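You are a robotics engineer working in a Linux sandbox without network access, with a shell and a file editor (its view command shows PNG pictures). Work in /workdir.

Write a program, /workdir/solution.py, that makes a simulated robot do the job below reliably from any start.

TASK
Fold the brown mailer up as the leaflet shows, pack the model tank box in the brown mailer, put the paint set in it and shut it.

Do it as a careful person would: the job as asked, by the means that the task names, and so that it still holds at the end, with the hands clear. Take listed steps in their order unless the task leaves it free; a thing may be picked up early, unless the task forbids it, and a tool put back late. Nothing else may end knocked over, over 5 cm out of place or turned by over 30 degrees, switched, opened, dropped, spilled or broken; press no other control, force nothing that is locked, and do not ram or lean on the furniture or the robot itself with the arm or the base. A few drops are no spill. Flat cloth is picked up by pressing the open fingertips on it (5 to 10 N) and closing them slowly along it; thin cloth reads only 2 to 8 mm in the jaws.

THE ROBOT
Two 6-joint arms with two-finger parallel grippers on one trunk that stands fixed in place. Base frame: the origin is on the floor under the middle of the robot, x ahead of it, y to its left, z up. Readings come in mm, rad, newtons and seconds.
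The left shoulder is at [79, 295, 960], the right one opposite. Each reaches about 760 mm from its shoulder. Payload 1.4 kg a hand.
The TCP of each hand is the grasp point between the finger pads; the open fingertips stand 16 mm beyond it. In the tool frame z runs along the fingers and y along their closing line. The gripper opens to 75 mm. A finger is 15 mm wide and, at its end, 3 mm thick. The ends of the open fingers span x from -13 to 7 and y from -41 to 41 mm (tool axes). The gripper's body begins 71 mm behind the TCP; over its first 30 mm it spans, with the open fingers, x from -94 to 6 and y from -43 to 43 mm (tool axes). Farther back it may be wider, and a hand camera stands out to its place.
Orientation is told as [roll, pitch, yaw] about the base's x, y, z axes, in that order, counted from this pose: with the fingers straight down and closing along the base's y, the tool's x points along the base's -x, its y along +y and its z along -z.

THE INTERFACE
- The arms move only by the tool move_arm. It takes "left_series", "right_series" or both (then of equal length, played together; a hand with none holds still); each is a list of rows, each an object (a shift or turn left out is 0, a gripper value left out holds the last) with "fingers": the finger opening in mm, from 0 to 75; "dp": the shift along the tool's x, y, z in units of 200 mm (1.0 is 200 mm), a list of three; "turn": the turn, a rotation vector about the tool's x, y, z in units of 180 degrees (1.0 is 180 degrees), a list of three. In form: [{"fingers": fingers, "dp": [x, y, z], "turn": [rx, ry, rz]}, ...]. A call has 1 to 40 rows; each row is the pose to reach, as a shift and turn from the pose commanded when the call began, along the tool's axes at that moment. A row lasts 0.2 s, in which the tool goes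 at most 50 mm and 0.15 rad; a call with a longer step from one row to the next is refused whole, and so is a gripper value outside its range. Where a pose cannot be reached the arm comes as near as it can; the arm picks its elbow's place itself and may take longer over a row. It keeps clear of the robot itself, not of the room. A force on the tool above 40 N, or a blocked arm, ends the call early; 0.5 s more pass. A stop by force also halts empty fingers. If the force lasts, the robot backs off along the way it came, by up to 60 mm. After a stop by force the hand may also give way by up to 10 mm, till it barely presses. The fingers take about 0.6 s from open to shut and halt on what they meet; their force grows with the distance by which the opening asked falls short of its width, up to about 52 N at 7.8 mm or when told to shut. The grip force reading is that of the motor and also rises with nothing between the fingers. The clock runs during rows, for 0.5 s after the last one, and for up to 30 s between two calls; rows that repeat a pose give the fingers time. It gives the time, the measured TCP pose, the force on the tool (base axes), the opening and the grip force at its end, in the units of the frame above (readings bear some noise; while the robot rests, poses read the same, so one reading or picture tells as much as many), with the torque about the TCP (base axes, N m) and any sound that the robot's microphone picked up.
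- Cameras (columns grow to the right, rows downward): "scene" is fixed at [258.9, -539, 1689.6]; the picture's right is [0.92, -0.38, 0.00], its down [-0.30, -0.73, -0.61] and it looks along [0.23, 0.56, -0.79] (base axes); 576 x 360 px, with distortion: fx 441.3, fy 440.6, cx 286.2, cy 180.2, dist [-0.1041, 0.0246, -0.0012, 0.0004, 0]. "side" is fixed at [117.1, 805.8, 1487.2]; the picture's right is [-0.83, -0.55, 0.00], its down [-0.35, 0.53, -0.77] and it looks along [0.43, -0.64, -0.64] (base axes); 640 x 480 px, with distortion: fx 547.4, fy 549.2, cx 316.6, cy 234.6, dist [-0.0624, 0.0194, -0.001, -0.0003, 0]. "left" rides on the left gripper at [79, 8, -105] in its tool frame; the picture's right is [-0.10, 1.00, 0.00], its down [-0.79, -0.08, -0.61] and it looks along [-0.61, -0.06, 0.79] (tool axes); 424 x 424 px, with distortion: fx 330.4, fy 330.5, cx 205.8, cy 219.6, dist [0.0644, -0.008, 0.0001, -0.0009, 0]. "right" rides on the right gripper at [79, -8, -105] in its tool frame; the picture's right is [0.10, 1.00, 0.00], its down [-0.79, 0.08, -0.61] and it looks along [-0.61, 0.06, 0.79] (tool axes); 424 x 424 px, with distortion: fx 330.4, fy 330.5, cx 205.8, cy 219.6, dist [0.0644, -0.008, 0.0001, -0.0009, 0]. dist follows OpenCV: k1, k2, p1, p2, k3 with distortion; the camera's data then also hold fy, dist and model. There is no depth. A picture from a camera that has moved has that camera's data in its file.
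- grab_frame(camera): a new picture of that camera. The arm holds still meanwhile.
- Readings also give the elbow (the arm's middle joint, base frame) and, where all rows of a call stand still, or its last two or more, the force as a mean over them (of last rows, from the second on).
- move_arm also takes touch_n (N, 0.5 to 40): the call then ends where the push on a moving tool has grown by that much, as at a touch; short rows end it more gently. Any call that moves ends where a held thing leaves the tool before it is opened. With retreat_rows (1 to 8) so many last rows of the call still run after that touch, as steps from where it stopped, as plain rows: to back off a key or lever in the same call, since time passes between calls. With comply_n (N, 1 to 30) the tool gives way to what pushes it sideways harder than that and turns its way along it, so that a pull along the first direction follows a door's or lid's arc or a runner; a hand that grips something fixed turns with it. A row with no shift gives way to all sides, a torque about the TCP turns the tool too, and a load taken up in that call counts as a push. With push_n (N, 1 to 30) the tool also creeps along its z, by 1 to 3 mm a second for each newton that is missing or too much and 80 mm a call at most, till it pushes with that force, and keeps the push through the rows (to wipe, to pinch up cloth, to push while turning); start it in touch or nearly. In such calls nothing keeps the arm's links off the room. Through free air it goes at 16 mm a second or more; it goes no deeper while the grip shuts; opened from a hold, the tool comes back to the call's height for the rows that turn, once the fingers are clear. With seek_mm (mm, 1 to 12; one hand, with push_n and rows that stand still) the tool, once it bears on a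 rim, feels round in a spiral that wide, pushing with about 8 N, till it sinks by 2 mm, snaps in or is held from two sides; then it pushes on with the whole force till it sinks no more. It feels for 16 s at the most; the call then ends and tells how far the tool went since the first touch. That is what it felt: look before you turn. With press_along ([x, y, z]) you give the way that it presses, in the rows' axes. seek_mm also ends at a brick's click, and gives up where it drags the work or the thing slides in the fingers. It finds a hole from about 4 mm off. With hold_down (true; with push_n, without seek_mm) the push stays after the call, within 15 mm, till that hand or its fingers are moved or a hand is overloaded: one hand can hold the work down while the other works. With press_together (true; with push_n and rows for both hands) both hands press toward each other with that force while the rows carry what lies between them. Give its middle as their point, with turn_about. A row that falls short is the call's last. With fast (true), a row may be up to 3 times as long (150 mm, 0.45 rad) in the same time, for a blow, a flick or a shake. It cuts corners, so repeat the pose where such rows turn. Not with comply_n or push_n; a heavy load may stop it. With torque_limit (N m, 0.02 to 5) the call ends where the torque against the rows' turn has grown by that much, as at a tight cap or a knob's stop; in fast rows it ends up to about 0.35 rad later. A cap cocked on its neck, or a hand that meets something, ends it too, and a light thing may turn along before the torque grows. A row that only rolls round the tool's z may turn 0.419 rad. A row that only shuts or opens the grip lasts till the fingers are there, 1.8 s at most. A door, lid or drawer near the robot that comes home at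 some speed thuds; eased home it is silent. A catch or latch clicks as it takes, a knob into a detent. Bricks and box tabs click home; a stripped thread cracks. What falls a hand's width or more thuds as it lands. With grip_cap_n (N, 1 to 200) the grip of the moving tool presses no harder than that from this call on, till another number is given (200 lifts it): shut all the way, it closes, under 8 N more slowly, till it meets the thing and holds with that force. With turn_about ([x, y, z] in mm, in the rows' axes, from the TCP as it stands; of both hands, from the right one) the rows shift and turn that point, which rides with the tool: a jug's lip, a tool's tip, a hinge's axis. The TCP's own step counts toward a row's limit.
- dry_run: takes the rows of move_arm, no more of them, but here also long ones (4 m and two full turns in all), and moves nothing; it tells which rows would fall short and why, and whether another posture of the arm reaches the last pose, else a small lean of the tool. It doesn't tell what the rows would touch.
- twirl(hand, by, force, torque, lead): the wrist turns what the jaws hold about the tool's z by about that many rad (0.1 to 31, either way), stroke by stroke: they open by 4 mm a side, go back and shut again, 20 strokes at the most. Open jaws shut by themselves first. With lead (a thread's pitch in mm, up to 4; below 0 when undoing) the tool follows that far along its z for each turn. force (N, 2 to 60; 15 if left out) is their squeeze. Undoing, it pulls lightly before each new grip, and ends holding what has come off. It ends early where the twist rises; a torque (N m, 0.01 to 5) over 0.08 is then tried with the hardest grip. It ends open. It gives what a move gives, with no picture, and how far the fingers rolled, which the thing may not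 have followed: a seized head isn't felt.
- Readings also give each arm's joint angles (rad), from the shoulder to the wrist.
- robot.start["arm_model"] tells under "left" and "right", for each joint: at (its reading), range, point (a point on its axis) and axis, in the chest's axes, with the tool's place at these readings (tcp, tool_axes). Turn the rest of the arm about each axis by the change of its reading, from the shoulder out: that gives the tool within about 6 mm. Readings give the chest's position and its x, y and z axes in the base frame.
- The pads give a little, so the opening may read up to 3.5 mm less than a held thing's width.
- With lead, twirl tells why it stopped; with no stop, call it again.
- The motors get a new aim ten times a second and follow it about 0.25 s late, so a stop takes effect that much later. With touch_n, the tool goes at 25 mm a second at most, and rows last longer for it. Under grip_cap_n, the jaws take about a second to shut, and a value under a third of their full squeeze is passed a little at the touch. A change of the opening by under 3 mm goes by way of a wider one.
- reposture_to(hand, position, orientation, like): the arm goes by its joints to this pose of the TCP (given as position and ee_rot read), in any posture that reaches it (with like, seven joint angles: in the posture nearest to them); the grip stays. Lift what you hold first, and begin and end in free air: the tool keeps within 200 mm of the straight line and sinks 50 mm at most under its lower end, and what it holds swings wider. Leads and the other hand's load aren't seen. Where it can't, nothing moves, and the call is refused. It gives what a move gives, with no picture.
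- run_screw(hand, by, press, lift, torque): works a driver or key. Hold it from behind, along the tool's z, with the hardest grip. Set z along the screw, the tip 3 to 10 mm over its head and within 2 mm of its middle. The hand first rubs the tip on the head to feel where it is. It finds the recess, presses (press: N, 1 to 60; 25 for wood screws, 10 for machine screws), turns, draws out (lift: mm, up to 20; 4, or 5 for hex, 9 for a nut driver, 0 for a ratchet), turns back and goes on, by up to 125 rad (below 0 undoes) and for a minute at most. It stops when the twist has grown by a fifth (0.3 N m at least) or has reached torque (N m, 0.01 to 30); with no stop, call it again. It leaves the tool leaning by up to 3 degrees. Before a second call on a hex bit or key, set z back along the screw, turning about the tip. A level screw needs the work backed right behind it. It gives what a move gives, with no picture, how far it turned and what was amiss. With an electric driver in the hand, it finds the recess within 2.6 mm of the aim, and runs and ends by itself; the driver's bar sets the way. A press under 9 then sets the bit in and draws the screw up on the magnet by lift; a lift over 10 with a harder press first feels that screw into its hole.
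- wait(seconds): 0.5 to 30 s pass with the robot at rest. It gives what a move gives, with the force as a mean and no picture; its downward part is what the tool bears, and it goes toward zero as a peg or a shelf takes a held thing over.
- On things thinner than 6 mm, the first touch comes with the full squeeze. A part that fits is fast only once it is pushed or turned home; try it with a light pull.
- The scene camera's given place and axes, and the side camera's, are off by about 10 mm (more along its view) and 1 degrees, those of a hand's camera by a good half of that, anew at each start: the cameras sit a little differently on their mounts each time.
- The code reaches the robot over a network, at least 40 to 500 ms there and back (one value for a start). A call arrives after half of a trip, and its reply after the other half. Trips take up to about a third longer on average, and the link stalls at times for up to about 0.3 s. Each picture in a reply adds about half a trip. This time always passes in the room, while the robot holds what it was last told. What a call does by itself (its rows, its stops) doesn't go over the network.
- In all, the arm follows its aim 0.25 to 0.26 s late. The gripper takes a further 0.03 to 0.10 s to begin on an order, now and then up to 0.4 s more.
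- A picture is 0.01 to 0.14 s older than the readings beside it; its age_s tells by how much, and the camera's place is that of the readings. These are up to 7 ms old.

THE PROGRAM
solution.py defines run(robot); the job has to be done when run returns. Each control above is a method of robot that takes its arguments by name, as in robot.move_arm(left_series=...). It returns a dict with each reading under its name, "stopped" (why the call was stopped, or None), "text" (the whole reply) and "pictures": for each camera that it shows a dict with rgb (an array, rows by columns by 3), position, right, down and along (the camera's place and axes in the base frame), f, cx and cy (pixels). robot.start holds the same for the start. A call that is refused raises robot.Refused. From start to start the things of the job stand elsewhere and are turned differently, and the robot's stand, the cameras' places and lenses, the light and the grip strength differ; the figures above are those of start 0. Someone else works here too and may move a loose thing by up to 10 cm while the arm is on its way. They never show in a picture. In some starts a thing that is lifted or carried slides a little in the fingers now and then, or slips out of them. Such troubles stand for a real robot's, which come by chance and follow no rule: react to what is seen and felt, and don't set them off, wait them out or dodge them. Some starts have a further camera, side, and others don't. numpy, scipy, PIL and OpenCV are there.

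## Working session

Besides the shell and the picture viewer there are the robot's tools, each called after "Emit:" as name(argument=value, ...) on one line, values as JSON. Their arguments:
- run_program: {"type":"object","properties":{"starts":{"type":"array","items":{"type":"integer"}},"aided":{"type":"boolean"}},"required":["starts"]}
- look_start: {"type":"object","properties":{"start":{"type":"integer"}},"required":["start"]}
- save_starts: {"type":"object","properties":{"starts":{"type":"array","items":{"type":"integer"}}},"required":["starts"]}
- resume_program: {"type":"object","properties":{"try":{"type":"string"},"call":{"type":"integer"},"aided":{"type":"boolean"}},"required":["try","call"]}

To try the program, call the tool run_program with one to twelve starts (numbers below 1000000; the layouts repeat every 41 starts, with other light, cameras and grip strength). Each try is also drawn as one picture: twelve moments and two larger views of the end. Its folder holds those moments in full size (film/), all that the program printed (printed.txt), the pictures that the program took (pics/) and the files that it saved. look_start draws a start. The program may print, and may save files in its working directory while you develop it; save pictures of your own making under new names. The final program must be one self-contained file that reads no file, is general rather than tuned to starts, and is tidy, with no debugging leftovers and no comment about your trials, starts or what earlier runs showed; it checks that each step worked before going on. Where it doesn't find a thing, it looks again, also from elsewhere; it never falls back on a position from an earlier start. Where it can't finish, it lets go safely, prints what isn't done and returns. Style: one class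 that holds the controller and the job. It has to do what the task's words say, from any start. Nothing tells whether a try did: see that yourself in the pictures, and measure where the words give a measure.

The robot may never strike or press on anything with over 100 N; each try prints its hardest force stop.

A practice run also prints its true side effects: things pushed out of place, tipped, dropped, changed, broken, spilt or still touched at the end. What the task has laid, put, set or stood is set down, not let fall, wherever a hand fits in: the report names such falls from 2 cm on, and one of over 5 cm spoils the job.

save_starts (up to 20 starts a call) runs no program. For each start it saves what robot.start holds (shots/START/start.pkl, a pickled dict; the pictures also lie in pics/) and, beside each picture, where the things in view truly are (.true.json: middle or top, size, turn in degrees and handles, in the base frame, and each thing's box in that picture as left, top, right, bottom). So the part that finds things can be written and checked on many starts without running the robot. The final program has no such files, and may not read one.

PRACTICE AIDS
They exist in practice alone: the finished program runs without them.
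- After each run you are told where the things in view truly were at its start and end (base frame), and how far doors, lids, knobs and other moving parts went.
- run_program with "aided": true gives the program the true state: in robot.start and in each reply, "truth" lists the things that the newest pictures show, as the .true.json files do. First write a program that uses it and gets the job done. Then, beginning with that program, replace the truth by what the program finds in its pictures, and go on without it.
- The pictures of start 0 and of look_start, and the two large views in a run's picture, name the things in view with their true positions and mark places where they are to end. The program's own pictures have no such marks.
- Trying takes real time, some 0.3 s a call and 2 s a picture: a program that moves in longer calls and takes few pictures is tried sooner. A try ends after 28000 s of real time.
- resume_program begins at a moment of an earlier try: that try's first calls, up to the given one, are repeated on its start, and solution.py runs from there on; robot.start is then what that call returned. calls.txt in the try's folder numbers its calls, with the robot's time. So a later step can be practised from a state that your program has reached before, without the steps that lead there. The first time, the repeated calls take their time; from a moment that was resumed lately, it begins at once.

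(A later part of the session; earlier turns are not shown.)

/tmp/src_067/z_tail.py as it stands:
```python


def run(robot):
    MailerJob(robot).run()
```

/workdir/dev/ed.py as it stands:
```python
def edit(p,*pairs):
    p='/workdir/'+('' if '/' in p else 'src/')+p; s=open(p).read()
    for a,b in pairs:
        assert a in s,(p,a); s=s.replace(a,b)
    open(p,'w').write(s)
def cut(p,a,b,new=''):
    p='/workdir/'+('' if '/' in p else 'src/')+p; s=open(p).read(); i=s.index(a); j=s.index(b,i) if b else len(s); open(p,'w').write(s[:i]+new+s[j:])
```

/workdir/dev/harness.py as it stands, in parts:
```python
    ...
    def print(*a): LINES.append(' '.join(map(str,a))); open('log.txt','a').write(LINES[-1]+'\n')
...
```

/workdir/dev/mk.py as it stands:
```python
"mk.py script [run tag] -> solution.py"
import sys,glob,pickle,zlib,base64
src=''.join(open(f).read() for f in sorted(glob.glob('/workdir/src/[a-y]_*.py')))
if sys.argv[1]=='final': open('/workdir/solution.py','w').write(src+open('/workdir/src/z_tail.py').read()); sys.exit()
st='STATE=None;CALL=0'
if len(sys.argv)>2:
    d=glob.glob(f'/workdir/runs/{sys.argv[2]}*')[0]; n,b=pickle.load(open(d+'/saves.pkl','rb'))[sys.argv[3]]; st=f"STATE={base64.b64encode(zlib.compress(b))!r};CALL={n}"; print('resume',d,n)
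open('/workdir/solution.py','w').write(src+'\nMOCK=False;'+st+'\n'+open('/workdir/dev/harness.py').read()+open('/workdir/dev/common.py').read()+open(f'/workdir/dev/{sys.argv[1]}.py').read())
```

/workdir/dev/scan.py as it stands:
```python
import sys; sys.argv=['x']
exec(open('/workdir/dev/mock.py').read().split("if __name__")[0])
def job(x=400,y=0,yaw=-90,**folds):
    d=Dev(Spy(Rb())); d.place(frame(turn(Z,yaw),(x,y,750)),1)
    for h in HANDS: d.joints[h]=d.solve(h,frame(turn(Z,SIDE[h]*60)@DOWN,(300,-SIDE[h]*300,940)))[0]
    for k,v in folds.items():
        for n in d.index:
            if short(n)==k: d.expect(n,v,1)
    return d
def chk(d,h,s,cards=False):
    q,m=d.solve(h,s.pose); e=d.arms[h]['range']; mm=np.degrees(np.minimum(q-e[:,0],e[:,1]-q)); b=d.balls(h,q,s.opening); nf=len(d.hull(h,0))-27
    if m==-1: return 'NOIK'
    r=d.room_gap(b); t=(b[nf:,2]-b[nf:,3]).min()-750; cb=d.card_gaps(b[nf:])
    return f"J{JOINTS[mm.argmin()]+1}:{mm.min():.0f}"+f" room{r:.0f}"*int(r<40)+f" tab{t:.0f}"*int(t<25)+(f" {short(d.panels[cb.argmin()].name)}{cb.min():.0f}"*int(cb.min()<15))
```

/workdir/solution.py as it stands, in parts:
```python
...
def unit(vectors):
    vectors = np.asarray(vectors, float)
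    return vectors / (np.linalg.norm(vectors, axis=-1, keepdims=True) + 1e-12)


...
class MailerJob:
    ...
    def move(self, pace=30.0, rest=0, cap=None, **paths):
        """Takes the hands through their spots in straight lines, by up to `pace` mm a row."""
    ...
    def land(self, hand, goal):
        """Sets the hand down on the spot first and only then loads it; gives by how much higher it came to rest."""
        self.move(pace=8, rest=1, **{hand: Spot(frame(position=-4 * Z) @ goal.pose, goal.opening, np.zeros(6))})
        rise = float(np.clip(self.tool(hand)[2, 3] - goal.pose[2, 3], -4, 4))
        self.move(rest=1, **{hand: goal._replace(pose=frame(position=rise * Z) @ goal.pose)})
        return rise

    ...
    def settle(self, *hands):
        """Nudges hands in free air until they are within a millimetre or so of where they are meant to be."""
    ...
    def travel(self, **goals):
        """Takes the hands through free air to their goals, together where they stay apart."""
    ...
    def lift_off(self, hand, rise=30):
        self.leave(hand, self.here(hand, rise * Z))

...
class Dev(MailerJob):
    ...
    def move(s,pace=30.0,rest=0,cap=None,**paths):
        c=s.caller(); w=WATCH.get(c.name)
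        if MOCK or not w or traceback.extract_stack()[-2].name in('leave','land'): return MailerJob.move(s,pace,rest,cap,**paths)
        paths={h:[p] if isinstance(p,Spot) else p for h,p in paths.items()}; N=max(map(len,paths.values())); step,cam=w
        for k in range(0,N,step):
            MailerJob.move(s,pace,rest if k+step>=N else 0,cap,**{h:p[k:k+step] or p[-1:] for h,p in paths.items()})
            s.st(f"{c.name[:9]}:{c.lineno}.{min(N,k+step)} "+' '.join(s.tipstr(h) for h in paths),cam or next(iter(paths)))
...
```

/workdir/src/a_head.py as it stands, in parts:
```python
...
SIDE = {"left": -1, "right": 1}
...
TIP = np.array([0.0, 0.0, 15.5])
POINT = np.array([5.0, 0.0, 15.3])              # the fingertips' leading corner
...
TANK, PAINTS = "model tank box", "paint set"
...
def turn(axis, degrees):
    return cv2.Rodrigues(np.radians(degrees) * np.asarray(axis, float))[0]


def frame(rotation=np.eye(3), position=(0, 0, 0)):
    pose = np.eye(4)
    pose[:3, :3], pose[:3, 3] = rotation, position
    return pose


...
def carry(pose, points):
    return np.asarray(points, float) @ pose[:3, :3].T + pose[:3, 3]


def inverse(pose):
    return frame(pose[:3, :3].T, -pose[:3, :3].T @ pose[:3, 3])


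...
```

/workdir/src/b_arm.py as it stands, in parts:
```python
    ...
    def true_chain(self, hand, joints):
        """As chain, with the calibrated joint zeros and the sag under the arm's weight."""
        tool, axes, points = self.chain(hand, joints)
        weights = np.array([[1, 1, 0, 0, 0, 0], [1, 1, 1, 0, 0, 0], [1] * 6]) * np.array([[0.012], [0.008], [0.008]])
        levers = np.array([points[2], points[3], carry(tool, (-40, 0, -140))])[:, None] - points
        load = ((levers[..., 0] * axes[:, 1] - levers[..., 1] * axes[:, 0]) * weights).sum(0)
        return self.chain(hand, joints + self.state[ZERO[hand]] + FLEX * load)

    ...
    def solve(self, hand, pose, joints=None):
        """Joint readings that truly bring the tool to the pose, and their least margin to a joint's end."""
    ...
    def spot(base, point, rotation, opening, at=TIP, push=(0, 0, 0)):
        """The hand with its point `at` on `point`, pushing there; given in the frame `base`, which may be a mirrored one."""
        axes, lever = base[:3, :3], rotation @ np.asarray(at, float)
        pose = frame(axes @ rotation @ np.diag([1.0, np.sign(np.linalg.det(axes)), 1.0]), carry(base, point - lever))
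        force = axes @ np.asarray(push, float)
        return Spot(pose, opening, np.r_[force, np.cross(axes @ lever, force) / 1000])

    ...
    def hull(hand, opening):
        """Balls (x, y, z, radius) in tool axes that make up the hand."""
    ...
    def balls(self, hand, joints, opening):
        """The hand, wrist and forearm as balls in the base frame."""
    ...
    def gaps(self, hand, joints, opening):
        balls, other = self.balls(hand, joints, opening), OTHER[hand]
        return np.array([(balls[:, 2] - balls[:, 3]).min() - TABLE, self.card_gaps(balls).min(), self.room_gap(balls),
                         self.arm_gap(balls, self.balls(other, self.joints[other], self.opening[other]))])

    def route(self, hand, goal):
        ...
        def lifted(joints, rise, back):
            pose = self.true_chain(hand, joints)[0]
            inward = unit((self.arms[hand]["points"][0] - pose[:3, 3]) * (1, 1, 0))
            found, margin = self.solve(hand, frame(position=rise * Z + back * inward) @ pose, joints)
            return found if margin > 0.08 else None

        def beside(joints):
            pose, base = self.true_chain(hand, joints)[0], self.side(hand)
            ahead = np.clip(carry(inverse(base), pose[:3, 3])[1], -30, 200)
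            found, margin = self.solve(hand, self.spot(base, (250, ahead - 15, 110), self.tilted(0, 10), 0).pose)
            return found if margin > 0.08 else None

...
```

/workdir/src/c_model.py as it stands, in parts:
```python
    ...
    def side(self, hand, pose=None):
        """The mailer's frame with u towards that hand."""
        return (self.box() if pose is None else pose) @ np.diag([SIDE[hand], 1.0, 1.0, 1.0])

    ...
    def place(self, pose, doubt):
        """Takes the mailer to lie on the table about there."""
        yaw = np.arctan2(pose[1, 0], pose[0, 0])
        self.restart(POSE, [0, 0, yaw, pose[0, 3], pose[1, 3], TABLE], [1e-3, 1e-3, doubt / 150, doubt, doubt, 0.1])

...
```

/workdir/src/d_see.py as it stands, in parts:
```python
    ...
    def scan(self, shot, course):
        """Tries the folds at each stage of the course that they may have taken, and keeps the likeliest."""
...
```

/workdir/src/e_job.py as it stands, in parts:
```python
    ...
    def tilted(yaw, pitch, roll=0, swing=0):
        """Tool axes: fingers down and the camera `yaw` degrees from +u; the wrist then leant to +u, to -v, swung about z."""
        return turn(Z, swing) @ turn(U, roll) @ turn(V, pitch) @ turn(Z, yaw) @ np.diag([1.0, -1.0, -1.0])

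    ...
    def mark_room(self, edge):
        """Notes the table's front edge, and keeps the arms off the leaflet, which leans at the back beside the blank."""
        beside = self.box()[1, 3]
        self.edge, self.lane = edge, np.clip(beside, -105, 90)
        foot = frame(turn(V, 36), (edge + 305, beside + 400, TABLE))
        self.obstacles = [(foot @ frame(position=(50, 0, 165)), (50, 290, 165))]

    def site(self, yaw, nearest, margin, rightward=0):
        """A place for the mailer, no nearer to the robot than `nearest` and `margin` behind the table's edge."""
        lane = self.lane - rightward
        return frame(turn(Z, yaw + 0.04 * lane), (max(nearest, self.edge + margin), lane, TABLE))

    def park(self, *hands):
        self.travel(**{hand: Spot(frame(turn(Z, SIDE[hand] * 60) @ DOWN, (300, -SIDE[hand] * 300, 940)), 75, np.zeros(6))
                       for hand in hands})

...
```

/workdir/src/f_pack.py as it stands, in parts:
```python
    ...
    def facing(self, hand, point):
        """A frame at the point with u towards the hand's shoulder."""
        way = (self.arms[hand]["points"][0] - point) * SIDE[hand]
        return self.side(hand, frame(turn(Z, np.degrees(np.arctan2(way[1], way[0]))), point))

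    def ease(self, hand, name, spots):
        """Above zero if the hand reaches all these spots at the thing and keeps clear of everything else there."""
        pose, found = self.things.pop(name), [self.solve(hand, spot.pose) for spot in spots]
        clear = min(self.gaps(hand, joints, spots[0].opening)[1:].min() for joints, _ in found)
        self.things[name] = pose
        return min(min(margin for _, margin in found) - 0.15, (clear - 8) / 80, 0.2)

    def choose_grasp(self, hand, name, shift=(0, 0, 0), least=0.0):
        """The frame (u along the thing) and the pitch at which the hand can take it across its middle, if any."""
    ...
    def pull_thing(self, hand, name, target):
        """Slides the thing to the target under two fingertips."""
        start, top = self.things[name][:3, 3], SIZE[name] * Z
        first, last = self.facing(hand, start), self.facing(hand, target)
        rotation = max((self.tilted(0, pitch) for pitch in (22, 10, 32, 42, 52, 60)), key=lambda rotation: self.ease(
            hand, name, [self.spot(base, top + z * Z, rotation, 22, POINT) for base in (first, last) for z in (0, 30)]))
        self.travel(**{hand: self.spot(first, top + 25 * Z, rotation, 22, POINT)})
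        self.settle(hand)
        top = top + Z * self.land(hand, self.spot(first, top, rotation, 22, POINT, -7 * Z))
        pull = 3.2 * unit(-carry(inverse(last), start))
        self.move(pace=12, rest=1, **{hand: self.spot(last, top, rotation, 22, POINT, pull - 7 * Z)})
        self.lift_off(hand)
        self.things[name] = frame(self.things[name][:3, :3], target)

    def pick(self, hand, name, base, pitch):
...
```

```bash
cd /workdir; cat > dev/s34.py <<'E'
exec(open('/workdir/dev/scan.py').read())
F=dict(front=90,back=86,rfe=90,lfe=90,rbe=90,lbe=90,ro=90,lo=90,rt=87,lt=87,ri=93,li=93)
import mock
for h,name,lane,y0,edge,P in(('right',PAINTS,33,33,230,(565,-142,141)),('left',TANK,90,108,230,(483,381,101))):
    d=job(385,y0,-90,**F); d.mark_room(edge); d.place(d.side(h,d.facing(h,d.site(0,385,90)[:3,3]))@frame(turn(Z,SIDE[h]*8)),1); d.park('left','right'); d.things={name:frame(turn(Z,P[2]),(*P[:2],750))}
    g=d.choose_grasp(h,name); print(h,g and g[1]); d.pick(h,name,*g); print(np.degrees(d.joints[h]).round())
    goal=d.spot(d.side(h),(0,1,88),d.tilted(0,g[1]),40,POINT); q,m=d.solve(h,goal.pose); print(np.degrees(q).round(),m,d.gaps(h,q,40).round(),d.gaps(h,d.joints[h],40).round())
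    for v in (200,100,-30):
        q,m=d.solve(h,d.spot(d.side(h),(250,v-15,110),d.tilted(0,10),0).pose); print(v,np.degrees(q).round(),round(m,2),d.gaps(h,q,40).round())
E
cd dev; python s34.py | grep -v fing
```

```text
edge 230 box [385.  33.] -90.0 bias [2.  2.5]Traceback (most recent call last):
  File "/workdir/dev/s34.py", line 5, in <module>
    d=job(385,y0,-90,**F); d.mark_room(edge); d.place(d.side(h,d.facing(h,d.site(0,385,90)[:3,3]))@frame(turn(Z,SIDE[h]*8)),1); d.park('left','right'); d.things={name:frame(turn(Z,P[2]),(*P[:2],750))}
                                                                                                                                ~~~~~~^^^^^^^^^^^^^^^^
  File "solution.py", line 885, in park
    self.travel(**{hand: Spot(frame(turn(Z, SIDE[hand] * 60) @ DOWN, (300, -SIDE[hand] * 300, 940)), 75, np.zeros(6))
    ~~~~~~~~~~~^^^^^^^^^^^^^^^^^^^^^^^^^^^^^^^^^^^^^^^^^^^^^^^^^^^^^^^^^^^^^^^^^^^^^^^^^^^^^^^^^^^^^^^^^^^^^^^^^^^^^^
                   for hand in hands})
                   ^^^^^^^^^^^^^^^^^^^
  File "solution.py", line 450, in travel
    self.play({hand: track + track[-1:] for hand, track in tracks.items()})
    ~~~~~~~~~^^^^^^^^^^^^^^^^^^^^^^^^^^^^^^^^^^^^^^^^^^^^^^^^^^^^^^^^^^^^^^
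  File "<string>", line 15, in play
IndexError: list index out of range
```

```bash
cd /workdir/dev; sed -i "s/^import mock/Dev.play=lambda s,tr,cap=None:[(s.joints.__setitem__(h,t[-1][0]),s.opening.__setitem__(h,t[-1][1]),s.reading.__setitem__(h+'_opening',t[-1][1]+9)) for h,t in tr.items()]/" s34.py; python s34.py
```

```text
edge 230 box [385.  33.] -90.0 bias [2.  2.5]
right 20
[ 19.  62.  46.  60. 107.  56.]
[45. 37. 82. 40. 87. -8.] 0.8454582387659014 [ 81.  19. 140. 129.] [ 38.  49. 219. 324.]
200 [  5.  15. 109.  48.  83. -48.] 0.7 [ 95. 112. 165. 412.]
100 [ 20.   1. 126.  43.  84. -34.] 0.78 [ 95.  68.  84. 345.]
-30 [ 49.  -9. 136.  43.  89.  -5.] 0.69 [ 95.  98.  -8. 259.]
edge 230 box [385. 108.] -90.0 bias [2.  2.5]
left 30
[-17.  44.  81.  57.  60. -97.]
[ 32.  14. 120.  15.  85.  -8.] 0.9645821368963912 [ 80.  19. 105. 257.] [ 37. 167.  37. 541.]
200 [-18.   5. 122.  47.  81. -58.] 0.72 [ 83. 110.  82. 524.]
100 [ -3. -14. 139.  46.  83. -43.] 0.62 [ 83.  58.  20. 449.]
-30 [ 37. -29. 149.  50.  89.  -3.] 0.46 [ 83.  97. -15. 350.]
```

```bash
cd /workdir/dev; python - <<'E'
from ed import *
cut('b_arm.py',"        def beside(","            return found if margin > 0.08 else None\n\n        def leg",'''        def beside(joints):
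            base = self.side(hand)
            behind = carry(inverse(base), self.true_chain(hand, joints)[0][:3, 3])[1] > 80
            found, margin = self.solve(hand, self.spot(base, (235, 150, 140) if behind else (195, -5, 150), self.tilted(0, 10), 0).pose)
''')
E
cd ..; python dev/mk.py t1; time timeout 570 python dev/all.py 30 11 20 14
```

```text
30 (289,29,-111) e180 pulls2 
11 (391,108,-103) e230 pulls2 Could not pack the model tank box yet: the left hand finds no clear way;   in pack:1661 put:1346 travel:442 route:437 l(113,281,47) m(0,0,0) F(1,0,-1) g53.0/50 r(191,-351,174) m(0,0,0
20 (353,33,-95) e230 pulls2 
14 (458,8,-67) e330 pulls5 Could not pack the paint set yet: the right hand cannot reach [ 772. -122.  808.];   in pack:1656 pull_thing:1830 pull_thing:1294 travel:442 route:396 l(139,-283,174) m(0,0,0) F(0,-1,-1) g75.0/; Not done: pack the paint set; fold the left wing; fold the right wing; shut the lid.
real	1m31.779s
user	2m56.418s
sys	0m0.573s
```

```bash
cd /workdir/dev; cat >> s34.py <<'E'
for P in ((235,150,140),(195,-5,150),(170,-20,170)):
    q,m=d.solve(h,d.spot(d.side(h),P,d.tilted(0,10),0).pose); print(P,np.degrees(q).round(),round(m,2),d.gaps(h,q,40).round())
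d=job(420,8,-90,**F); d.park('left','right')
for P in ((772,-122),(744,-78),(700,-150),(640,-150)):
  b=d.facing('right',np.array([*P,750.]))
  for yaw in (0,-90,90,-60):
    o=''
    for p in (32,42,52,58,64,70):
        r=[d.solve('right',d.spot(b,(6,0,17+z),d.tilted(yaw,p),0,TIP).pose) for z in (0,22)]; bb=d.balls('right',r[0][0],0)[len(d.hull('right',0))-27:]; m=min(x[1] for x in r)
        o+=f" {p}:{np.degrees(m):.0f}/{(bb[:,2]-bb[:,3]).min()-750:.0f}" if m>0 else ''
    print(P,yaw,o)
E
python s34.py | tail -19
```

```text
(235, 150, 140) [-11.  -2. 122.  53.  82. -51.] 0.61 [113.  78.  82. 485.]
(195, -5, 150) [ 27. -16. 132.  54.  88. -14.] 0.59 [123.  37.  44. 345.]
(170, -20, 170) [ 32. -12. 124.  57.  89.  -8.] 0.53 [143.  51.  65. 316.]
(772, -122) 0  58:20/-13 64:39/-28 70:40/-43
(772, -122) -90  52:30/41 58:30/22 64:30/2 70:30/-19
(772, -122) 90  52:30/41 58:30/22 64:30/2 70:30/-19
(772, -122) -60  58:34/16 64:39/3 70:39/-11
(744, -78) 0  58:40/-13 64:44/-28 70:44/-43
(744, -78) -90  52:31/41 58:30/22 64:30/2 70:30/-19
(744, -78) 90  52:31/41 58:30/22 64:30/2 70:30/-19
(744, -78) -60  52:33/29 58:42/16 64:43/3 70:42/-11
(700, -150) 0  42:44/28 52:56/3 58:57/-13 64:57/-28 70:47/-43
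(700, -150) -90  32:32/73 42:32/59 52:31/41 58:31/22 64:30/2 70:30/-19
(700, -150) 90  32:32/73 42:32/59 52:31/41 58:31/22 64:30/2 70:30/-19
(700, -150) -60  42:52/50 52:56/29 58:57/16 64:55/3 70:43/-11
(640, -150) 0  32:54/52 42:64/28 52:67/3 58:59/-13 64:47/-28 70:35/-43
(640, -150) -90  32:32/73 42:32/59 52:31/41 58:31/22 64:31/2 70:28/-19
(640, -150) 90  32:32/73 42:32/59 52:31/41 58:31/22 64:31/2 70:28/-19
(640, -150) -60  32:60/70 42:61/50 52:61/29 58:55/16 64:43/3 70:32/-11
```

```bash
cd /workdir/dev; python - <<'E'
from ed import *
cut('f_pack.py',"        rotation = max((self.tilted(0, pitch)","        self.lift_off(hand)",'''        postures = [(self.tilted(0, pitch), 22) for pitch in (22, 10, 32)] + [(self.tilted(-70, pitch), 0) for pitch in (36, 47, 56)]
        posture = max(postures, key=lambda posture: self.ease(
            hand, name, [self.spot(base, top + z * Z, *posture, POINT) for base in (first, last) for z in (0, 25)]))
        self.travel(**{hand: self.spot(first, top + 25 * Z, *posture, POINT)})
        self.settle(hand)
        top = top + Z * self.land(hand, self.spot(first, top, *posture, POINT, -7 * Z))
        pull = 3.2 * unit(-carry(inverse(last), start))
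        self.move(pace=12, rest=1, **{hand: self.spot(last, top, *posture, POINT, pull - 7 * Z)})
''')
E
cd ..; python dev/mk.py t1; cd dev; head -9 s34.py > s35.py; cat >> s35.py <<'E'
import solution if 0 else None
E
sed -i '$d' s35.py; cat >> s35.py <<'E'
qs=[d.joints[h]]+[d.solve(h,d.spot(d.side(h),P,d.tilted(0,10),0).pose)[0] for P in ((235,150,140),(195,-5,150))]+[d.solve(h,goal.pose)[0]]
for a,b in zip(qs,qs[1:]):
    for q in np.linspace(a,b,5)[1:]: print(carry(inverse(d.side(h)),d.true_chain(h,q)[0][:3,3]).round(),d.gaps(h,q,45).round(),end=' ')
    print()
E
python s35.py 2>&1 | tail -3
```

```text
[144. 256.  97.] [ 66. 140.  80. 529.] [173. 222. 125.] [ 89. 112. 125. 516.] [205. 186. 145.] [105.  87. 126. 497.] [238. 150. 155.] [113.  78.  82. 485.] 
[217. 112. 159.] [117.  35.  76. 442.] [204.  72. 162.] [119.  10.  66. 403.] [198.  33. 164.] [122.   6.  54. 370.] [198.  -5. 165.] [123.  37.  44. 345.] 
[147.  -0. 153.] [115.  28.  53. 318.] [ 97.   2. 139.] [105.  21.  81. 294.] [ 49.   3. 122.] [ 94.  17.  91. 273.] [  3.   1. 104.] [ 80.  17. 105. 257.] 
```

```bash
cd /workdir/dev; python - <<'E'
from ed import *
edit('b_arm.py',("(235, 150, 140) if behind else (195, -5, 150)","(245, 150, 180) if behind else (215, -5, 180)"))
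E
cd ..; python dev/mk.py t1; time timeout 570 python dev/all.py 11 14 20 29
```

```text
11 (391,108,-103) e230 pulls2 
14 (458,8,-67) e330 pulls2 
20 (353,33,-95) e230 pulls2 
29 (502,38,67) e330 pulls1 
real	1m30.373s
user	2m54.837s
sys	0m0.581s
```

Emit:
run_program(starts=[88,41,54,59,70,79,64,52,57,55,66,71], aided=true)

```text
start 88: the program ran to its end; ended at 1369 s after 711 calls; force stops 0; side effects: none; picture: runs/068_start88/film.png
truly, at the start (base frame, mm): brown mailer middle [359.0, -21.0, 751.0], turned -83.0 degrees; model tank box middle [369.0, 354.0, 760.0], turned -59.0 degrees; brown mailer inside top [363.0, -20.0, 753.0], turned -83.0 degrees; paint set middle [631.0, -86.0, 758.0], turned -169.0 degrees; brown mailer right front ear middle [292.0, -137.0, 751.0], turned to -0.0 degrees (shut 90.0, open 0.0); brown mailer right outer wall middle [373.0, -139.0, 751.0], turned to 0.0 degrees (shut 90.0, open 0.0); brown mailer front wall middle [278.0, -30.0, 751.0], turned to 0.0 degrees (shut 90.0, open 0.0); brown mailer right wall top middle [377.0, -173.0, 751.0], turned to -0.0 degrees (shut 90.0, open 0.0); brown mailer right inner wall middle [381.0, -206.0, 751.0], turned to -0.0 degrees (shut 90.0, open 0.0); brown mailer right back ear middle [452.0, -119.0, 751.0], turned to 0.0 degrees (shut 90.0, open 0.0); brown mailer left inner wall middle [338.0, 164.0, 751.0], turned to -0.0 degrees (shut 90.0, open 0.0); brown mailer left wall top middle [342.0, 131.0, 751.0], turned to -0.0 degrees (shut 90.0, open 0.0); brown mailer back wall middle [441.0, -12.0, 751.0], turned to -0.0 degrees (shut 90.0, open 0.0); brown mailer left outer wall middle [346.0, 97.0, 751.0], turned to 0.0 degrees (shut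 90.0, open 0.0); brown mailer left front ear middle [267.0, 77.0, 751.0], turned to -0.0 degrees (shut 90.0, open 0.0); brown mailer left back ear middle [427.0, 95.0, 751.0], turned to 0.0 degrees (shut 90.0, open 0.0)
truly, at the end (base frame, mm): brown mailer middle [430.0, -38.0, 751.0], turned -90.0 degrees; model tank box middle [439.0, -36.0, 763.0], turned -94.0 degrees; brown mailer inside top [434.0, -38.0, 753.0], turned -90.0 degrees; paint set middle [437.0, -40.0, 782.0], turned -93.0 degrees; brown mailer right lid wing middle [427.0, -115.0, 823.0], turned to 89.0 degrees (shut 90.0, open 0.0); brown mailer right wall top middle [431.0, -123.0, 813.0], turned to 86.1 degrees (shut 90.0, open 0.0); brown mailer right front ear middle [402.0, -123.0, 780.0], turned to 89.5 degrees (shut 90.0, open 0.0); brown mailer right outer wall middle [431.0, -126.0, 782.0], turned to 89.6 degrees (shut 90.0, open 0.0); brown mailer tuck flap middle [372.0, -38.0, 867.0], turned to 43.0 degrees (shut 90.0, open 0.0); brown mailer left wall top middle [429.0, 48.0, 813.0], turned to 83.8 degrees (shut 90.0, open 0.0); brown mailer left lid wing middle [426.0, 38.0, 823.0], turned to 92.8 degrees (shut 90.0, open 0.0); brown mailer left outer wall middle [429.0, 51.0, 782.0], turned to 89.6 degrees (shut 90.0, open 0.0); brown mailer lid middle [439.0, -38.0, 841.0], turned to 53.4 degrees (shut 90.0, open 0.0); brown mailer front wall middle [379.0, -38.0, 782.0], turned to 91.2 degrees (shut 90.0, open 0.0); brown mailer left inner wall middle [429.0, 44.0, 784.0], turned to 95.4 degrees (shut 90.0, open 0.0); mailer leaflet middle [590.0, 416.0, 883.0], turned -93.0 degrees
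truly, parts that move: brown mailer right front ear turns from 90 (shut) to 0 (open) degrees: -0 at the start, -1.3 to 167.2 on the way, 89.5 at the end; brown mailer right outer wall turns from 90 (shut) to 0 (open) degrees: 0 at the start, 0 to 90.4 on the way, 89.6 at the end; brown mailer front wall turns from 90 (shut) to 0 (open) degrees: 0 at the start, 0 to 130.3 on the way, 91.2 at the end; brown mailer right wall top turns from 90 (shut) to 0 (open) degrees: -0 at the start, -0 to 96.3 on the way, 86.1 at the end; brown mailer right inner wall turns from 90 (shut) to 0 (open) degrees: -0 at the start, -0 to 108 on the way, 93.2 at the end; brown mailer right back ear turns from 90 (shut) to 0 (open) degrees: 0 at the start, -38.8 to 172 on the way, 89.4 at the end; brown mailer left inner wall turns from 90 (shut) to 0 (open) degrees: -0 at the start, -0 to 108.9 on the way, 95.4 at the end; brown mailer left wall top turns from 90 (shut) to 0 (open) degrees: -0 at the start, -0.4 to 98.9 on the way, 83.8 at the end
Not done: shut the lid. troubles 6

start 41: the program ran to its end; ended at 1298 s after 731 calls; force stops 0; side effects: none; picture: runs/068_start41/film.png
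truly, at the start (base frame, mm): brown mailer middle [451.0, -37.0, 751.0], turned -124.0 degrees; model tank box middle [397.0, 373.0, 760.0], turned -110.0 degrees; brown mailer inside top [454.0, -39.0, 753.0], turned -124.0 degrees; paint set middle [744.0, -78.0, 758.0], turned 180.0 degrees; brown mailer right front ear middle [324.0, -80.0, 751.0], turned to -0.0 degrees (shut 90.0, open 0.0); brown mailer right wall top middle [365.0, -163.0, 751.0], turned to -0.0 degrees (shut 90.0, open 0.0); brown mailer right inner wall middle [347.0, -190.0, 751.0], turned to -0.0 degrees (shut 90.0, open 0.0); brown mailer right outer wall middle [384.0, -135.0, 751.0], turned to -0.0 degrees (shut 90.0, open 0.0); brown mailer front wall middle [384.0, 9.0, 751.0], turned to 0.0 degrees (shut 90.0, open 0.0); brown mailer right back ear middle [457.0, -171.0, 751.0], turned to 0.0 degrees (shut 90.0, open 0.0); brown mailer left front ear middle [445.0, 98.0, 751.0], turned to -0.0 degrees (shut 90.0, open 0.0); brown mailer back wall middle [519.0, -83.0, 751.0], turned to -0.0 degrees (shut 90.0, open 0.0); brown mailer right lid wing middle [530.0, -210.0, 751.0], turned to 0.0 degrees (shut 90.0, open 0.0); brown mailer lid middle [585.0, -128.0, 751.0], turned to -0.0 degrees (shut 90.0, open 0.0); brown mailer left outer wall middle [518.0, 62.0, 751.0], turned to -0.0 degrees (shut 90.0, open 0.0); brown mailer left wall top middle [537.0, 90.0, 751.0], turned to -0.0 degrees (shut 90.0, open 0.0)
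truly, at the end (base frame, mm): brown mailer middle [384.0, -38.0, 751.0], turned -133.0 degrees; model tank box middle [388.0, -39.0, 763.0], turned 47.0 degrees; brown mailer inside top [387.0, -41.0, 753.0], turned -133.0 degrees; paint set middle [739.0, -81.0, 758.0], turned -179.0 degrees; brown mailer right lid wing middle [363.0, -155.0, 862.0], turned to 1.6 degrees (shut 90.0, open 0.0); brown mailer right wall top middle [326.0, -101.0, 813.0], turned to 86.7 degrees (shut 90.0, open 0.0); brown mailer right back ear middle [350.0, -123.0, 783.0], turned to 89.4 degrees (shut 90.0, open 0.0); brown mailer right outer wall middle [324.0, -103.0, 782.0], turned to 89.5 degrees (shut 90.0, open 0.0); brown mailer tuck flap middle [438.0, -89.0, 938.0], turned to -0.3 degrees (shut 90.0, open 0.0); brown mailer right inner wall middle [329.0, -98.0, 783.0], turned to 92.6 degrees (shut 90.0, open 0.0); brown mailer lid middle [431.0, -83.0, 862.0], turned to -0.1 degrees (shut 90.0, open 0.0); brown mailer right front ear middle [305.0, -81.0, 781.0], turned to 89.4 degrees (shut 90.0, open 0.0); brown mailer back wall middle [424.0, -76.0, 782.0], turned to 83.2 degrees (shut 90.0, open 0.0); brown mailer left front ear middle [421.0, 44.0, 781.0], turned to 89.4 degrees (shut 90.0, open 0.0); brown mailer left wall top middle [442.0, 24.0, 813.0], turned to 87.0 degrees (shut 90.0, open 0.0); brown mailer front wall middle [346.0, -3.0, 782.0], turned to 89.2 degrees (shut 90.0, open 0.0)
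truly, parts that move: brown mailer right front ear turns from 90 (shut) to 0 (open) degrees: -0 at the start, -0 to 168.3 on the way, 89.4 at the end; brown mailer right wall top turns from 90 (shut) to 0 (open) degrees: -0 at the start, -0 to 92.4 on the way, 86.7 at the end; brown mailer right inner wall turns from 90 (shut) to 0 (open) degrees: -0 at the start, -0 to 112.3 on the way, 92.6 at the end; brown mailer right outer wall turns from 90 (shut) to 0 (open) degrees: -0 at the start, -0 to 90.4 on the way, 89.5 at the end; brown mailer front wall turns from 90 (shut) to 0 (open) degrees: 0 at the start, 0 to 130.1 on the way, 89.2 at the end; brown mailer right back ear turns from 90 (shut) to 0 (open) degrees: 0 at the start, -35.3 to 172 on the way, 89.4 at the end; brown mailer left front ear turns from 90 (shut) to 0 (open) degrees: -0 at the start, -1.4 to 167.8 on the way, 89.4 at the end; brown mailer back wall turns from 90 (shut) to 0 (open) degrees: -0 at the start, -0.3 to 151.7 on the way, 83.2 at the end
Not done: pack the paint set; fold the left wing; fold the right wing; shut the lid. troubles 7

start 54: the program ran to its end; ended at 524 s after 300 calls; force stops 0; side effects: none; picture: runs/068_start54/film.png
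truly, at the start (base frame, mm): brown mailer middle [471.0, -92.0, 751.0], turned -74.0 degrees; model tank box middle [521.0, 225.0, 760.0], turned -25.0 degrees; brown mailer inside top [475.0, -91.0, 753.0], turned -74.0 degrees; paint set middle [644.0, -257.0, 758.0], turned 29.0 degrees; brown mailer right front ear middle [424.0, -218.0, 751.0], turned to -0.0 degrees (shut 90.0, open 0.0); brown mailer right inner wall middle [524.0, -271.0, 751.0], turned to -0.0 degrees (shut 90.0, open 0.0); brown mailer right wall top middle [514.0, -239.0, 751.0], turned to -0.0 degrees (shut 90.0, open 0.0); brown mailer right outer wall middle [505.0, -206.0, 751.0], turned to -0.0 degrees (shut 90.0, open 0.0)
truly, at the end (base frame, mm): brown mailer middle [396.0, -95.0, 752.0], turned -104.0 degrees; model tank box middle [521.0, 225.0, 760.0], turned -25.0 degrees; brown mailer inside top [400.0, -96.0, 753.0], turned -104.0 degrees; paint set middle [644.0, -257.0, 758.0], turned 29.0 degrees; brown mailer right front ear middle [310.0, -185.0, 778.0], turned to 0.0 degrees (shut 90.0, open 0.0); brown mailer right inner wall middle [353.0, -276.0, 752.0], turned to -0.0 degrees (shut 90.0, open 0.0); brown mailer right wall top middle [360.0, -244.0, 752.0], turned to -0.0 degrees (shut 90.0, open 0.0); brown mailer right outer wall middle [368.0, -211.0, 752.0], turned to 0.0 degrees (shut 90.0, open 0.0); brown mailer right back ear middle [444.0, -217.0, 768.0], turned to 0.3 degrees (shut 90.0, open 0.0); brown mailer right lid wing middle [511.0, -225.0, 816.0], turned to 1.7 degrees (shut 90.0, open 0.0); brown mailer front wall middle [334.0, -80.0, 779.0], turned to 66.0 degrees (shut 90.0, open 0.0); brown mailer back wall middle [471.0, -113.0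, 769.0], turned to 35.0 degrees (shut 90.0, open 0.0); brown mailer left inner wall middle [440.0, 86.0, 752.0], turned to 0.2 degrees (shut 90.0, open 0.0); brown mailer lid middle [534.0, -128.0, 816.0], turned to 0.7 degrees (shut 90.0, open 0.0); brown mailer left front ear middle [360.0, 24.0, 778.0], turned to 0.0 degrees (shut 90.0, open 0.0); brown mailer left wall top middle [432.0, 54.0, 752.0], turned to -0.1 degrees (shut 90.0, open 0.0)
truly, parts that move: brown mailer right front ear turns from 90 (shut) to 0 (open) degrees: -0 at the start, -0 to -0 on the way, 0 at the end; brown mailer right inner wall turns from 90 (shut) to 0 (open) degrees: -0 at the start, -0.1 to -0 on the way, -0 at the end; brown mailer right wall top turns from 90 (shut) to 0 (open) degrees: -0 at the start, -0.1 to -0 on the way, -0 at the end; brown mailer right outer wall turns from 90 (shut) to 0 (open) degrees: -0 at the start, -0 to 0.8 on the way, 0 at the end; brown mailer front wall turns from 90 (shut) to 0 (open) degrees: 0 at the start, 0 to 130 on the way, 66 at the end; brown mailer left inner wall turns from 90 (shut) to 0 (open) degrees: -0 at the start, -0 to 0.2 on the way, 0.2 at the end; brown mailer left wall top turns from 90 (shut) to 0 (open) degrees: -0 at the start, -0.1 to 1.6 on the way, -0.1 at the end; brown mailer left front ear turns from 90 (shut) to 0 (open) degrees: -0 at the start, -0 to 0.1 on the way, 0 at the end
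Not done: raise the back wall; close the right side; close the left side; pack the model tank box; pack the paint set; fold the left wing; fold the ri troubles 5

start 59: the program ran to its end; ended at 798 s after 458 calls; force stops 0; side effects: none; picture: runs/068_start59/film.png
truly, at the start (base frame, mm): brown mailer middle [483.0, -31.0, 751.0], turned 14.0 degrees; model tank box middle [381.0, 296.0, 760.0], turned -120.0 degrees; brown mailer inside top [482.0, -27.0, 753.0], turned 14.0 degrees; paint set middle [682.0, -157.0, 758.0], turned 89.0 degrees; brown mailer tuck flap middle [424.0, 201.0, 751.0], turned to -0.0 degrees (shut 90.0, open 0.0); brown mailer left lid wing middle [347.0, 102.0, 751.0], turned to 0.0 degrees (shut 90.0, open 0.0); brown mailer lid middle [443.0, 127.0, 751.0], turned to -0.0 degrees (shut 90.0, open 0.0); brown mailer back wall middle [463.0, 49.0, 751.0], turned to -0.0 degrees (shut 90.0, open 0.0); brown mailer right lid wing middle [539.0, 151.0, 751.0], turned to 0.0 degrees (shut 90.0, open 0.0); brown mailer left back ear middle [359.0, 21.0, 751.0], turned to 0.0 degrees (shut 90.0, open 0.0); brown mailer right back ear middle [567.0, 74.0, 751.0], turned to 0.0 degrees (shut 90.0, open 0.0); brown mailer left outer wall middle [368.0, -60.0, 751.0], turned to -0.0 degrees (shut 90.0, open 0.0); brown mailer left wall top middle [335.0, -69.0, 751.0], turned to -0.0 degrees (shut 90.0, open 0.0); brown mailer left inner wall middle [303.0, -77.0, 751.0], turned to -0.0 degrees (shut 90.0, open 0.0); mailer leaflet middle [690.0, 309.0, 883.0], turned -91.0 degrees; brown mailer right outer wall middle [598.0, -1.0, 751.0], turned to -0.0 degrees (shut 90.0, open 0.0)
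truly, at the end (base frame, mm): brown mailer middle [345.0, -77.0, 751.0], turned -38.0 degrees; model tank box middle [363.0, 350.0, 760.0], turned -111.0 degrees; brown mailer inside top [347.0, -74.0, 753.0], turned -38.0 degrees; paint set middle [682.0, -157.0, 758.0], turned 89.0 degrees; brown mailer right front ear middle [380.0, -206.0, 752.0], turned to 0.0 degrees (shut 90.0, open 0.0); brown mailer front wall middle [295.0, -141.0, 752.0], turned to 0.2 degrees (shut 90.0, open 0.0); brown mailer left lid wing middle [366.0, 112.0, 752.0], turned to 0.2 degrees (shut 90.0, open 0.0); brown mailer right outer wall middle [439.0, -150.0, 752.0], turned to 0.0 degrees (shut 90.0, open 0.0); brown mailer right wall top middle [465.0, -171.0, 752.0], turned to 0.0 degrees (shut 90.0, open 0.0); brown mailer right inner wall middle [491.0, -191.0, 752.0], turned to -0.0 degrees (shut 90.0, open 0.0); brown mailer left front ear middle [210.0, -74.0, 752.0], turned to 0.1 degrees (shut 90.0, open 0.0); brown mailer left back ear middle [309.0, 53.0, 752.0], turned to 0.1 degrees (shut 90.0, open 0.0); brown mailer tuck flap middle [491.0, 112.0, 752.0], turned to 0.0 degrees (shut 90.0, open 0.0); brown mailer right back ear middle [479.0, -79.0, 752.0], turned to 0.0 degrees (shut 90.0, open 0.0); brown mailer lid middle [444.0, 52.0, 752.0], turned to -0.0 degrees (shut 90.0, open 0.0); brown mailer left inner wall middle [198.0, 37.0, 752.0], turned to -0.0 degrees (shut 90.0, open 0.0)
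truly, parts that move: brown mailer tuck flap turns from 90 (shut) to 0 (open) degrees: -0 at the start, -0 to -0 on the way, 0 at the end; brown mailer left lid wing turns from 90 (shut) to 0 (open) degrees: 0 at the start, 0 to 0.2 on the way, 0.2 at the end; brown mailer lid turns from 90 (shut) to 0 (open) degrees: -0 at the start, -0 to -0 on the way, -0 at the end; brown mailer back wall turns from 90 (shut) to 0 (open) degrees: -0 at the start, -0 to -0 on the way, 0 at the end; brown mailer right lid wing turns from 90 (shut) to 0 (open) degrees: 0 at the start, 0 to 0.2 on the way, 0.2 at the end; brown mailer left back ear turns from 90 (shut) to 0 (open) degrees: 0 at the start, 0 to 0.1 on the way, 0.1 at the end; brown mailer right back ear turns from 90 (shut) to 0 (open) degrees: 0 at the start, 0 to 0 on the way, 0 at the end; brown mailer left outer wall turns from 90 (shut) to 0 (open) degrees: -0 at the start, -0 to 0.1 on the way, 0.1 at the end
Not done: lay the blank out; raise the front wall; raise the back wall; close the right side; close the left side; pack the model tank box; pack the p troubles 4

start 70: the program ran to its end; ended at 934 s after 450 calls; force stops 0; side effects: none; picture: runs/068_start70/film.png
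truly, at the start (base frame, mm): brown mailer middle [502.0, 38.0, 751.0], turned 67.0 degrees; model tank box middle [522.0, 400.0, 760.0], turned 42.0 degrees; brown mailer inside top [499.0, 40.0, 753.0], turned 67.0 degrees; paint set middle [778.0, -221.0, 758.0], turned 106.0 degrees; brown mailer right lid wing middle [391.0, 193.0, 751.0], turned to 0.0 degrees (shut 90.0, open 0.0); brown mailer lid middle [352.0, 101.0, 751.0], turned to -0.0 degrees (shut 90.0, open 0.0); brown mailer tuck flap middle [282.0, 130.0, 751.0], turned to -0.0 degrees (shut 90.0, open 0.0); brown mailer right back ear middle [470.0, 168.0, 751.0], turned to 0.0 degrees (shut 90.0, open 0.0); brown mailer back wall middle [427.0, 70.0, 751.0], turned to -0.0 degrees (shut 90.0, open 0.0); brown mailer left lid wing middle [314.0, 9.0, 751.0], turned to 0.0 degrees (shut 90.0, open 0.0); brown mailer right outer wall middle [548.0, 148.0, 751.0], turned to -0.0 degrees (shut 90.0, open 0.0); brown mailer right wall top middle [561.0, 179.0, 751.0], turned to -0.0 degrees (shut 90.0, open 0.0); brown mailer left back ear middle [387.0, -30.0, 751.0], turned to 0.0 degrees (shut 90.0, open 0.0); brown mailer right inner wall middle [574.0, 210.0, 751.0], turned to -0.0 degrees (shut 90.0, open 0.0); brown mailer left outer wall middle [457.0, -72.0, 751.0], turned to -0.0 degrees (shut 90.0, open 0.0); brown mailer right front ear middle [618.0, 106.0, 751.0], turned to -0.0 degrees (shut 90.0, open 0.0)
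truly, at the end (base frame, mm): brown mailer middle [416.0, 5.0, 752.0], turned 49.0 degrees; model tank box middle [522.0, 400.0, 760.0], turned 42.0 degrees; brown mailer inside top [413.0, 8.0, 753.0], turned 49.0 degrees; paint set middle [778.0, -221.0, 758.0], turned 106.0 degrees; brown mailer right lid wing middle [358.0, 187.0, 752.0], turned to 0.2 degrees (shut 90.0, open 0.0); brown mailer tuck flap middle [235.0, 162.0, 751.0], turned to -0.0 degrees (shut 90.0, open 0.0); brown mailer left inner wall middle [294.0, -135.0, 752.0], turned to -0.0 degrees (shut 90.0, open 0.0); brown mailer left wall top middle [316.0, -110.0, 752.0], turned to -0.0 degrees (shut 90.0, open 0.0); brown mailer lid middle [293.0, 112.0, 752.0], turned to -0.1 degrees (shut 90.0, open 0.0); brown mailer left front ear middle [406.0, -129.0, 752.0], turned to 0.0 degrees (shut 90.0, open 0.0); brown mailer right back ear middle [426.0, 139.0, 752.0], turned to 0.0 degrees (shut 90.0, open 0.0); brown mailer left outer wall middle [338.0, -85.0, 752.0], turned to 0.0 degrees (shut 90.0, open 0.0); brown mailer back wall middle [354.0, 59.0, 752.0], turned to 0.1 degrees (shut 90.0, open 0.0); brown mailer left back ear middle [285.0, -23.0, 752.0], turned to 0.0 degrees (shut 90.0, open 0.0); brown mailer left lid wing middle [228.0, 37.0, 752.0], turned to 0.0 degrees (shut 90.0, open 0.0); brown mailer right wall top middle [516.0, 120.0, 752.0], turned to -0.1 degrees (shut 90.0, open 0.0)
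truly, parts that move: brown mailer right lid wing turns from 90 (shut) to 0 (open) degrees: 0 at the start, 0 to 0.2 on the way, 0.2 at the end; brown mailer lid turns from 90 (shut) to 0 (open) degrees: -0 at the start, -0.2 to -0 on the way, -0.1 at the end; brown mailer tuck flap turns from 90 (shut) to 0 (open) degrees: -0 at the start, -0 to -0 on the way, -0 at the end; brown mailer right back ear turns from 90 (shut) to 0 (open) degrees: 0 at the start, 0 to 0 on the way, 0 at the end; brown mailer back wall turns from 90 (shut) to 0 (open) degrees: -0 at the start, -0 to 0.1 on the way, 0.1 at the end; brown mailer left lid wing turns from 90 (shut) to 0 (open) degrees: 0 at the start, 0 to 0 on the way, 0 at the end; brown mailer right outer wall turns from 90 (shut) to 0 (open) degrees: -0 at the start, -0 to 0.1 on the way, 0.1 at the end; brown mailer right wall top turns from 90 (shut) to 0 (open) degrees: -0 at the start, -0.1 to -0 on the way, -0.1 at the end
Not done: lay the blank out; raise the front wall; raise the back wall; close the right side; close the left side; pack the model tank box; pack the p troubles 4

start 79: the program ran to its end; ended at 787 s after 472 calls; force stops 0; side effects: none; picture: runs/068_start79/film.png
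truly, at the start (base frame, mm): brown mailer middle [396.0, 11.0, 751.0], turned 150.0 degrees; model tank box middle [373.0, 271.0, 760.0], turned 12.0 degrees; brown mailer inside top [394.0, 8.0, 753.0], turned 150.0 degrees; paint set middle [514.0, -253.0, 758.0], turned -61.0 degrees; brown mailer tuck flap middle [275.0, -195.0, 751.0], turned to -0.0 degrees (shut 90.0, open 0.0); brown mailer left lid wing middle [400.0, -179.0, 751.0], turned to 0.0 degrees (shut 90.0, open 0.0); brown mailer lid middle [314.0, -129.0, 751.0], turned to -0.0 degrees (shut 90.0, open 0.0); mailer leaflet middle [634.0, 335.0, 883.0], turned -90.0 degrees; brown mailer right front ear middle [344.0, 135.0, 751.0], turned to -0.0 degrees (shut 90.0, open 0.0); brown mailer right inner wall middle [236.0, 105.0, 751.0], turned to -0.0 degrees (shut 90.0, open 0.0); brown mailer right lid wing middle [228.0, -79.0, 751.0], turned to 0.0 degrees (shut 90.0, open 0.0)
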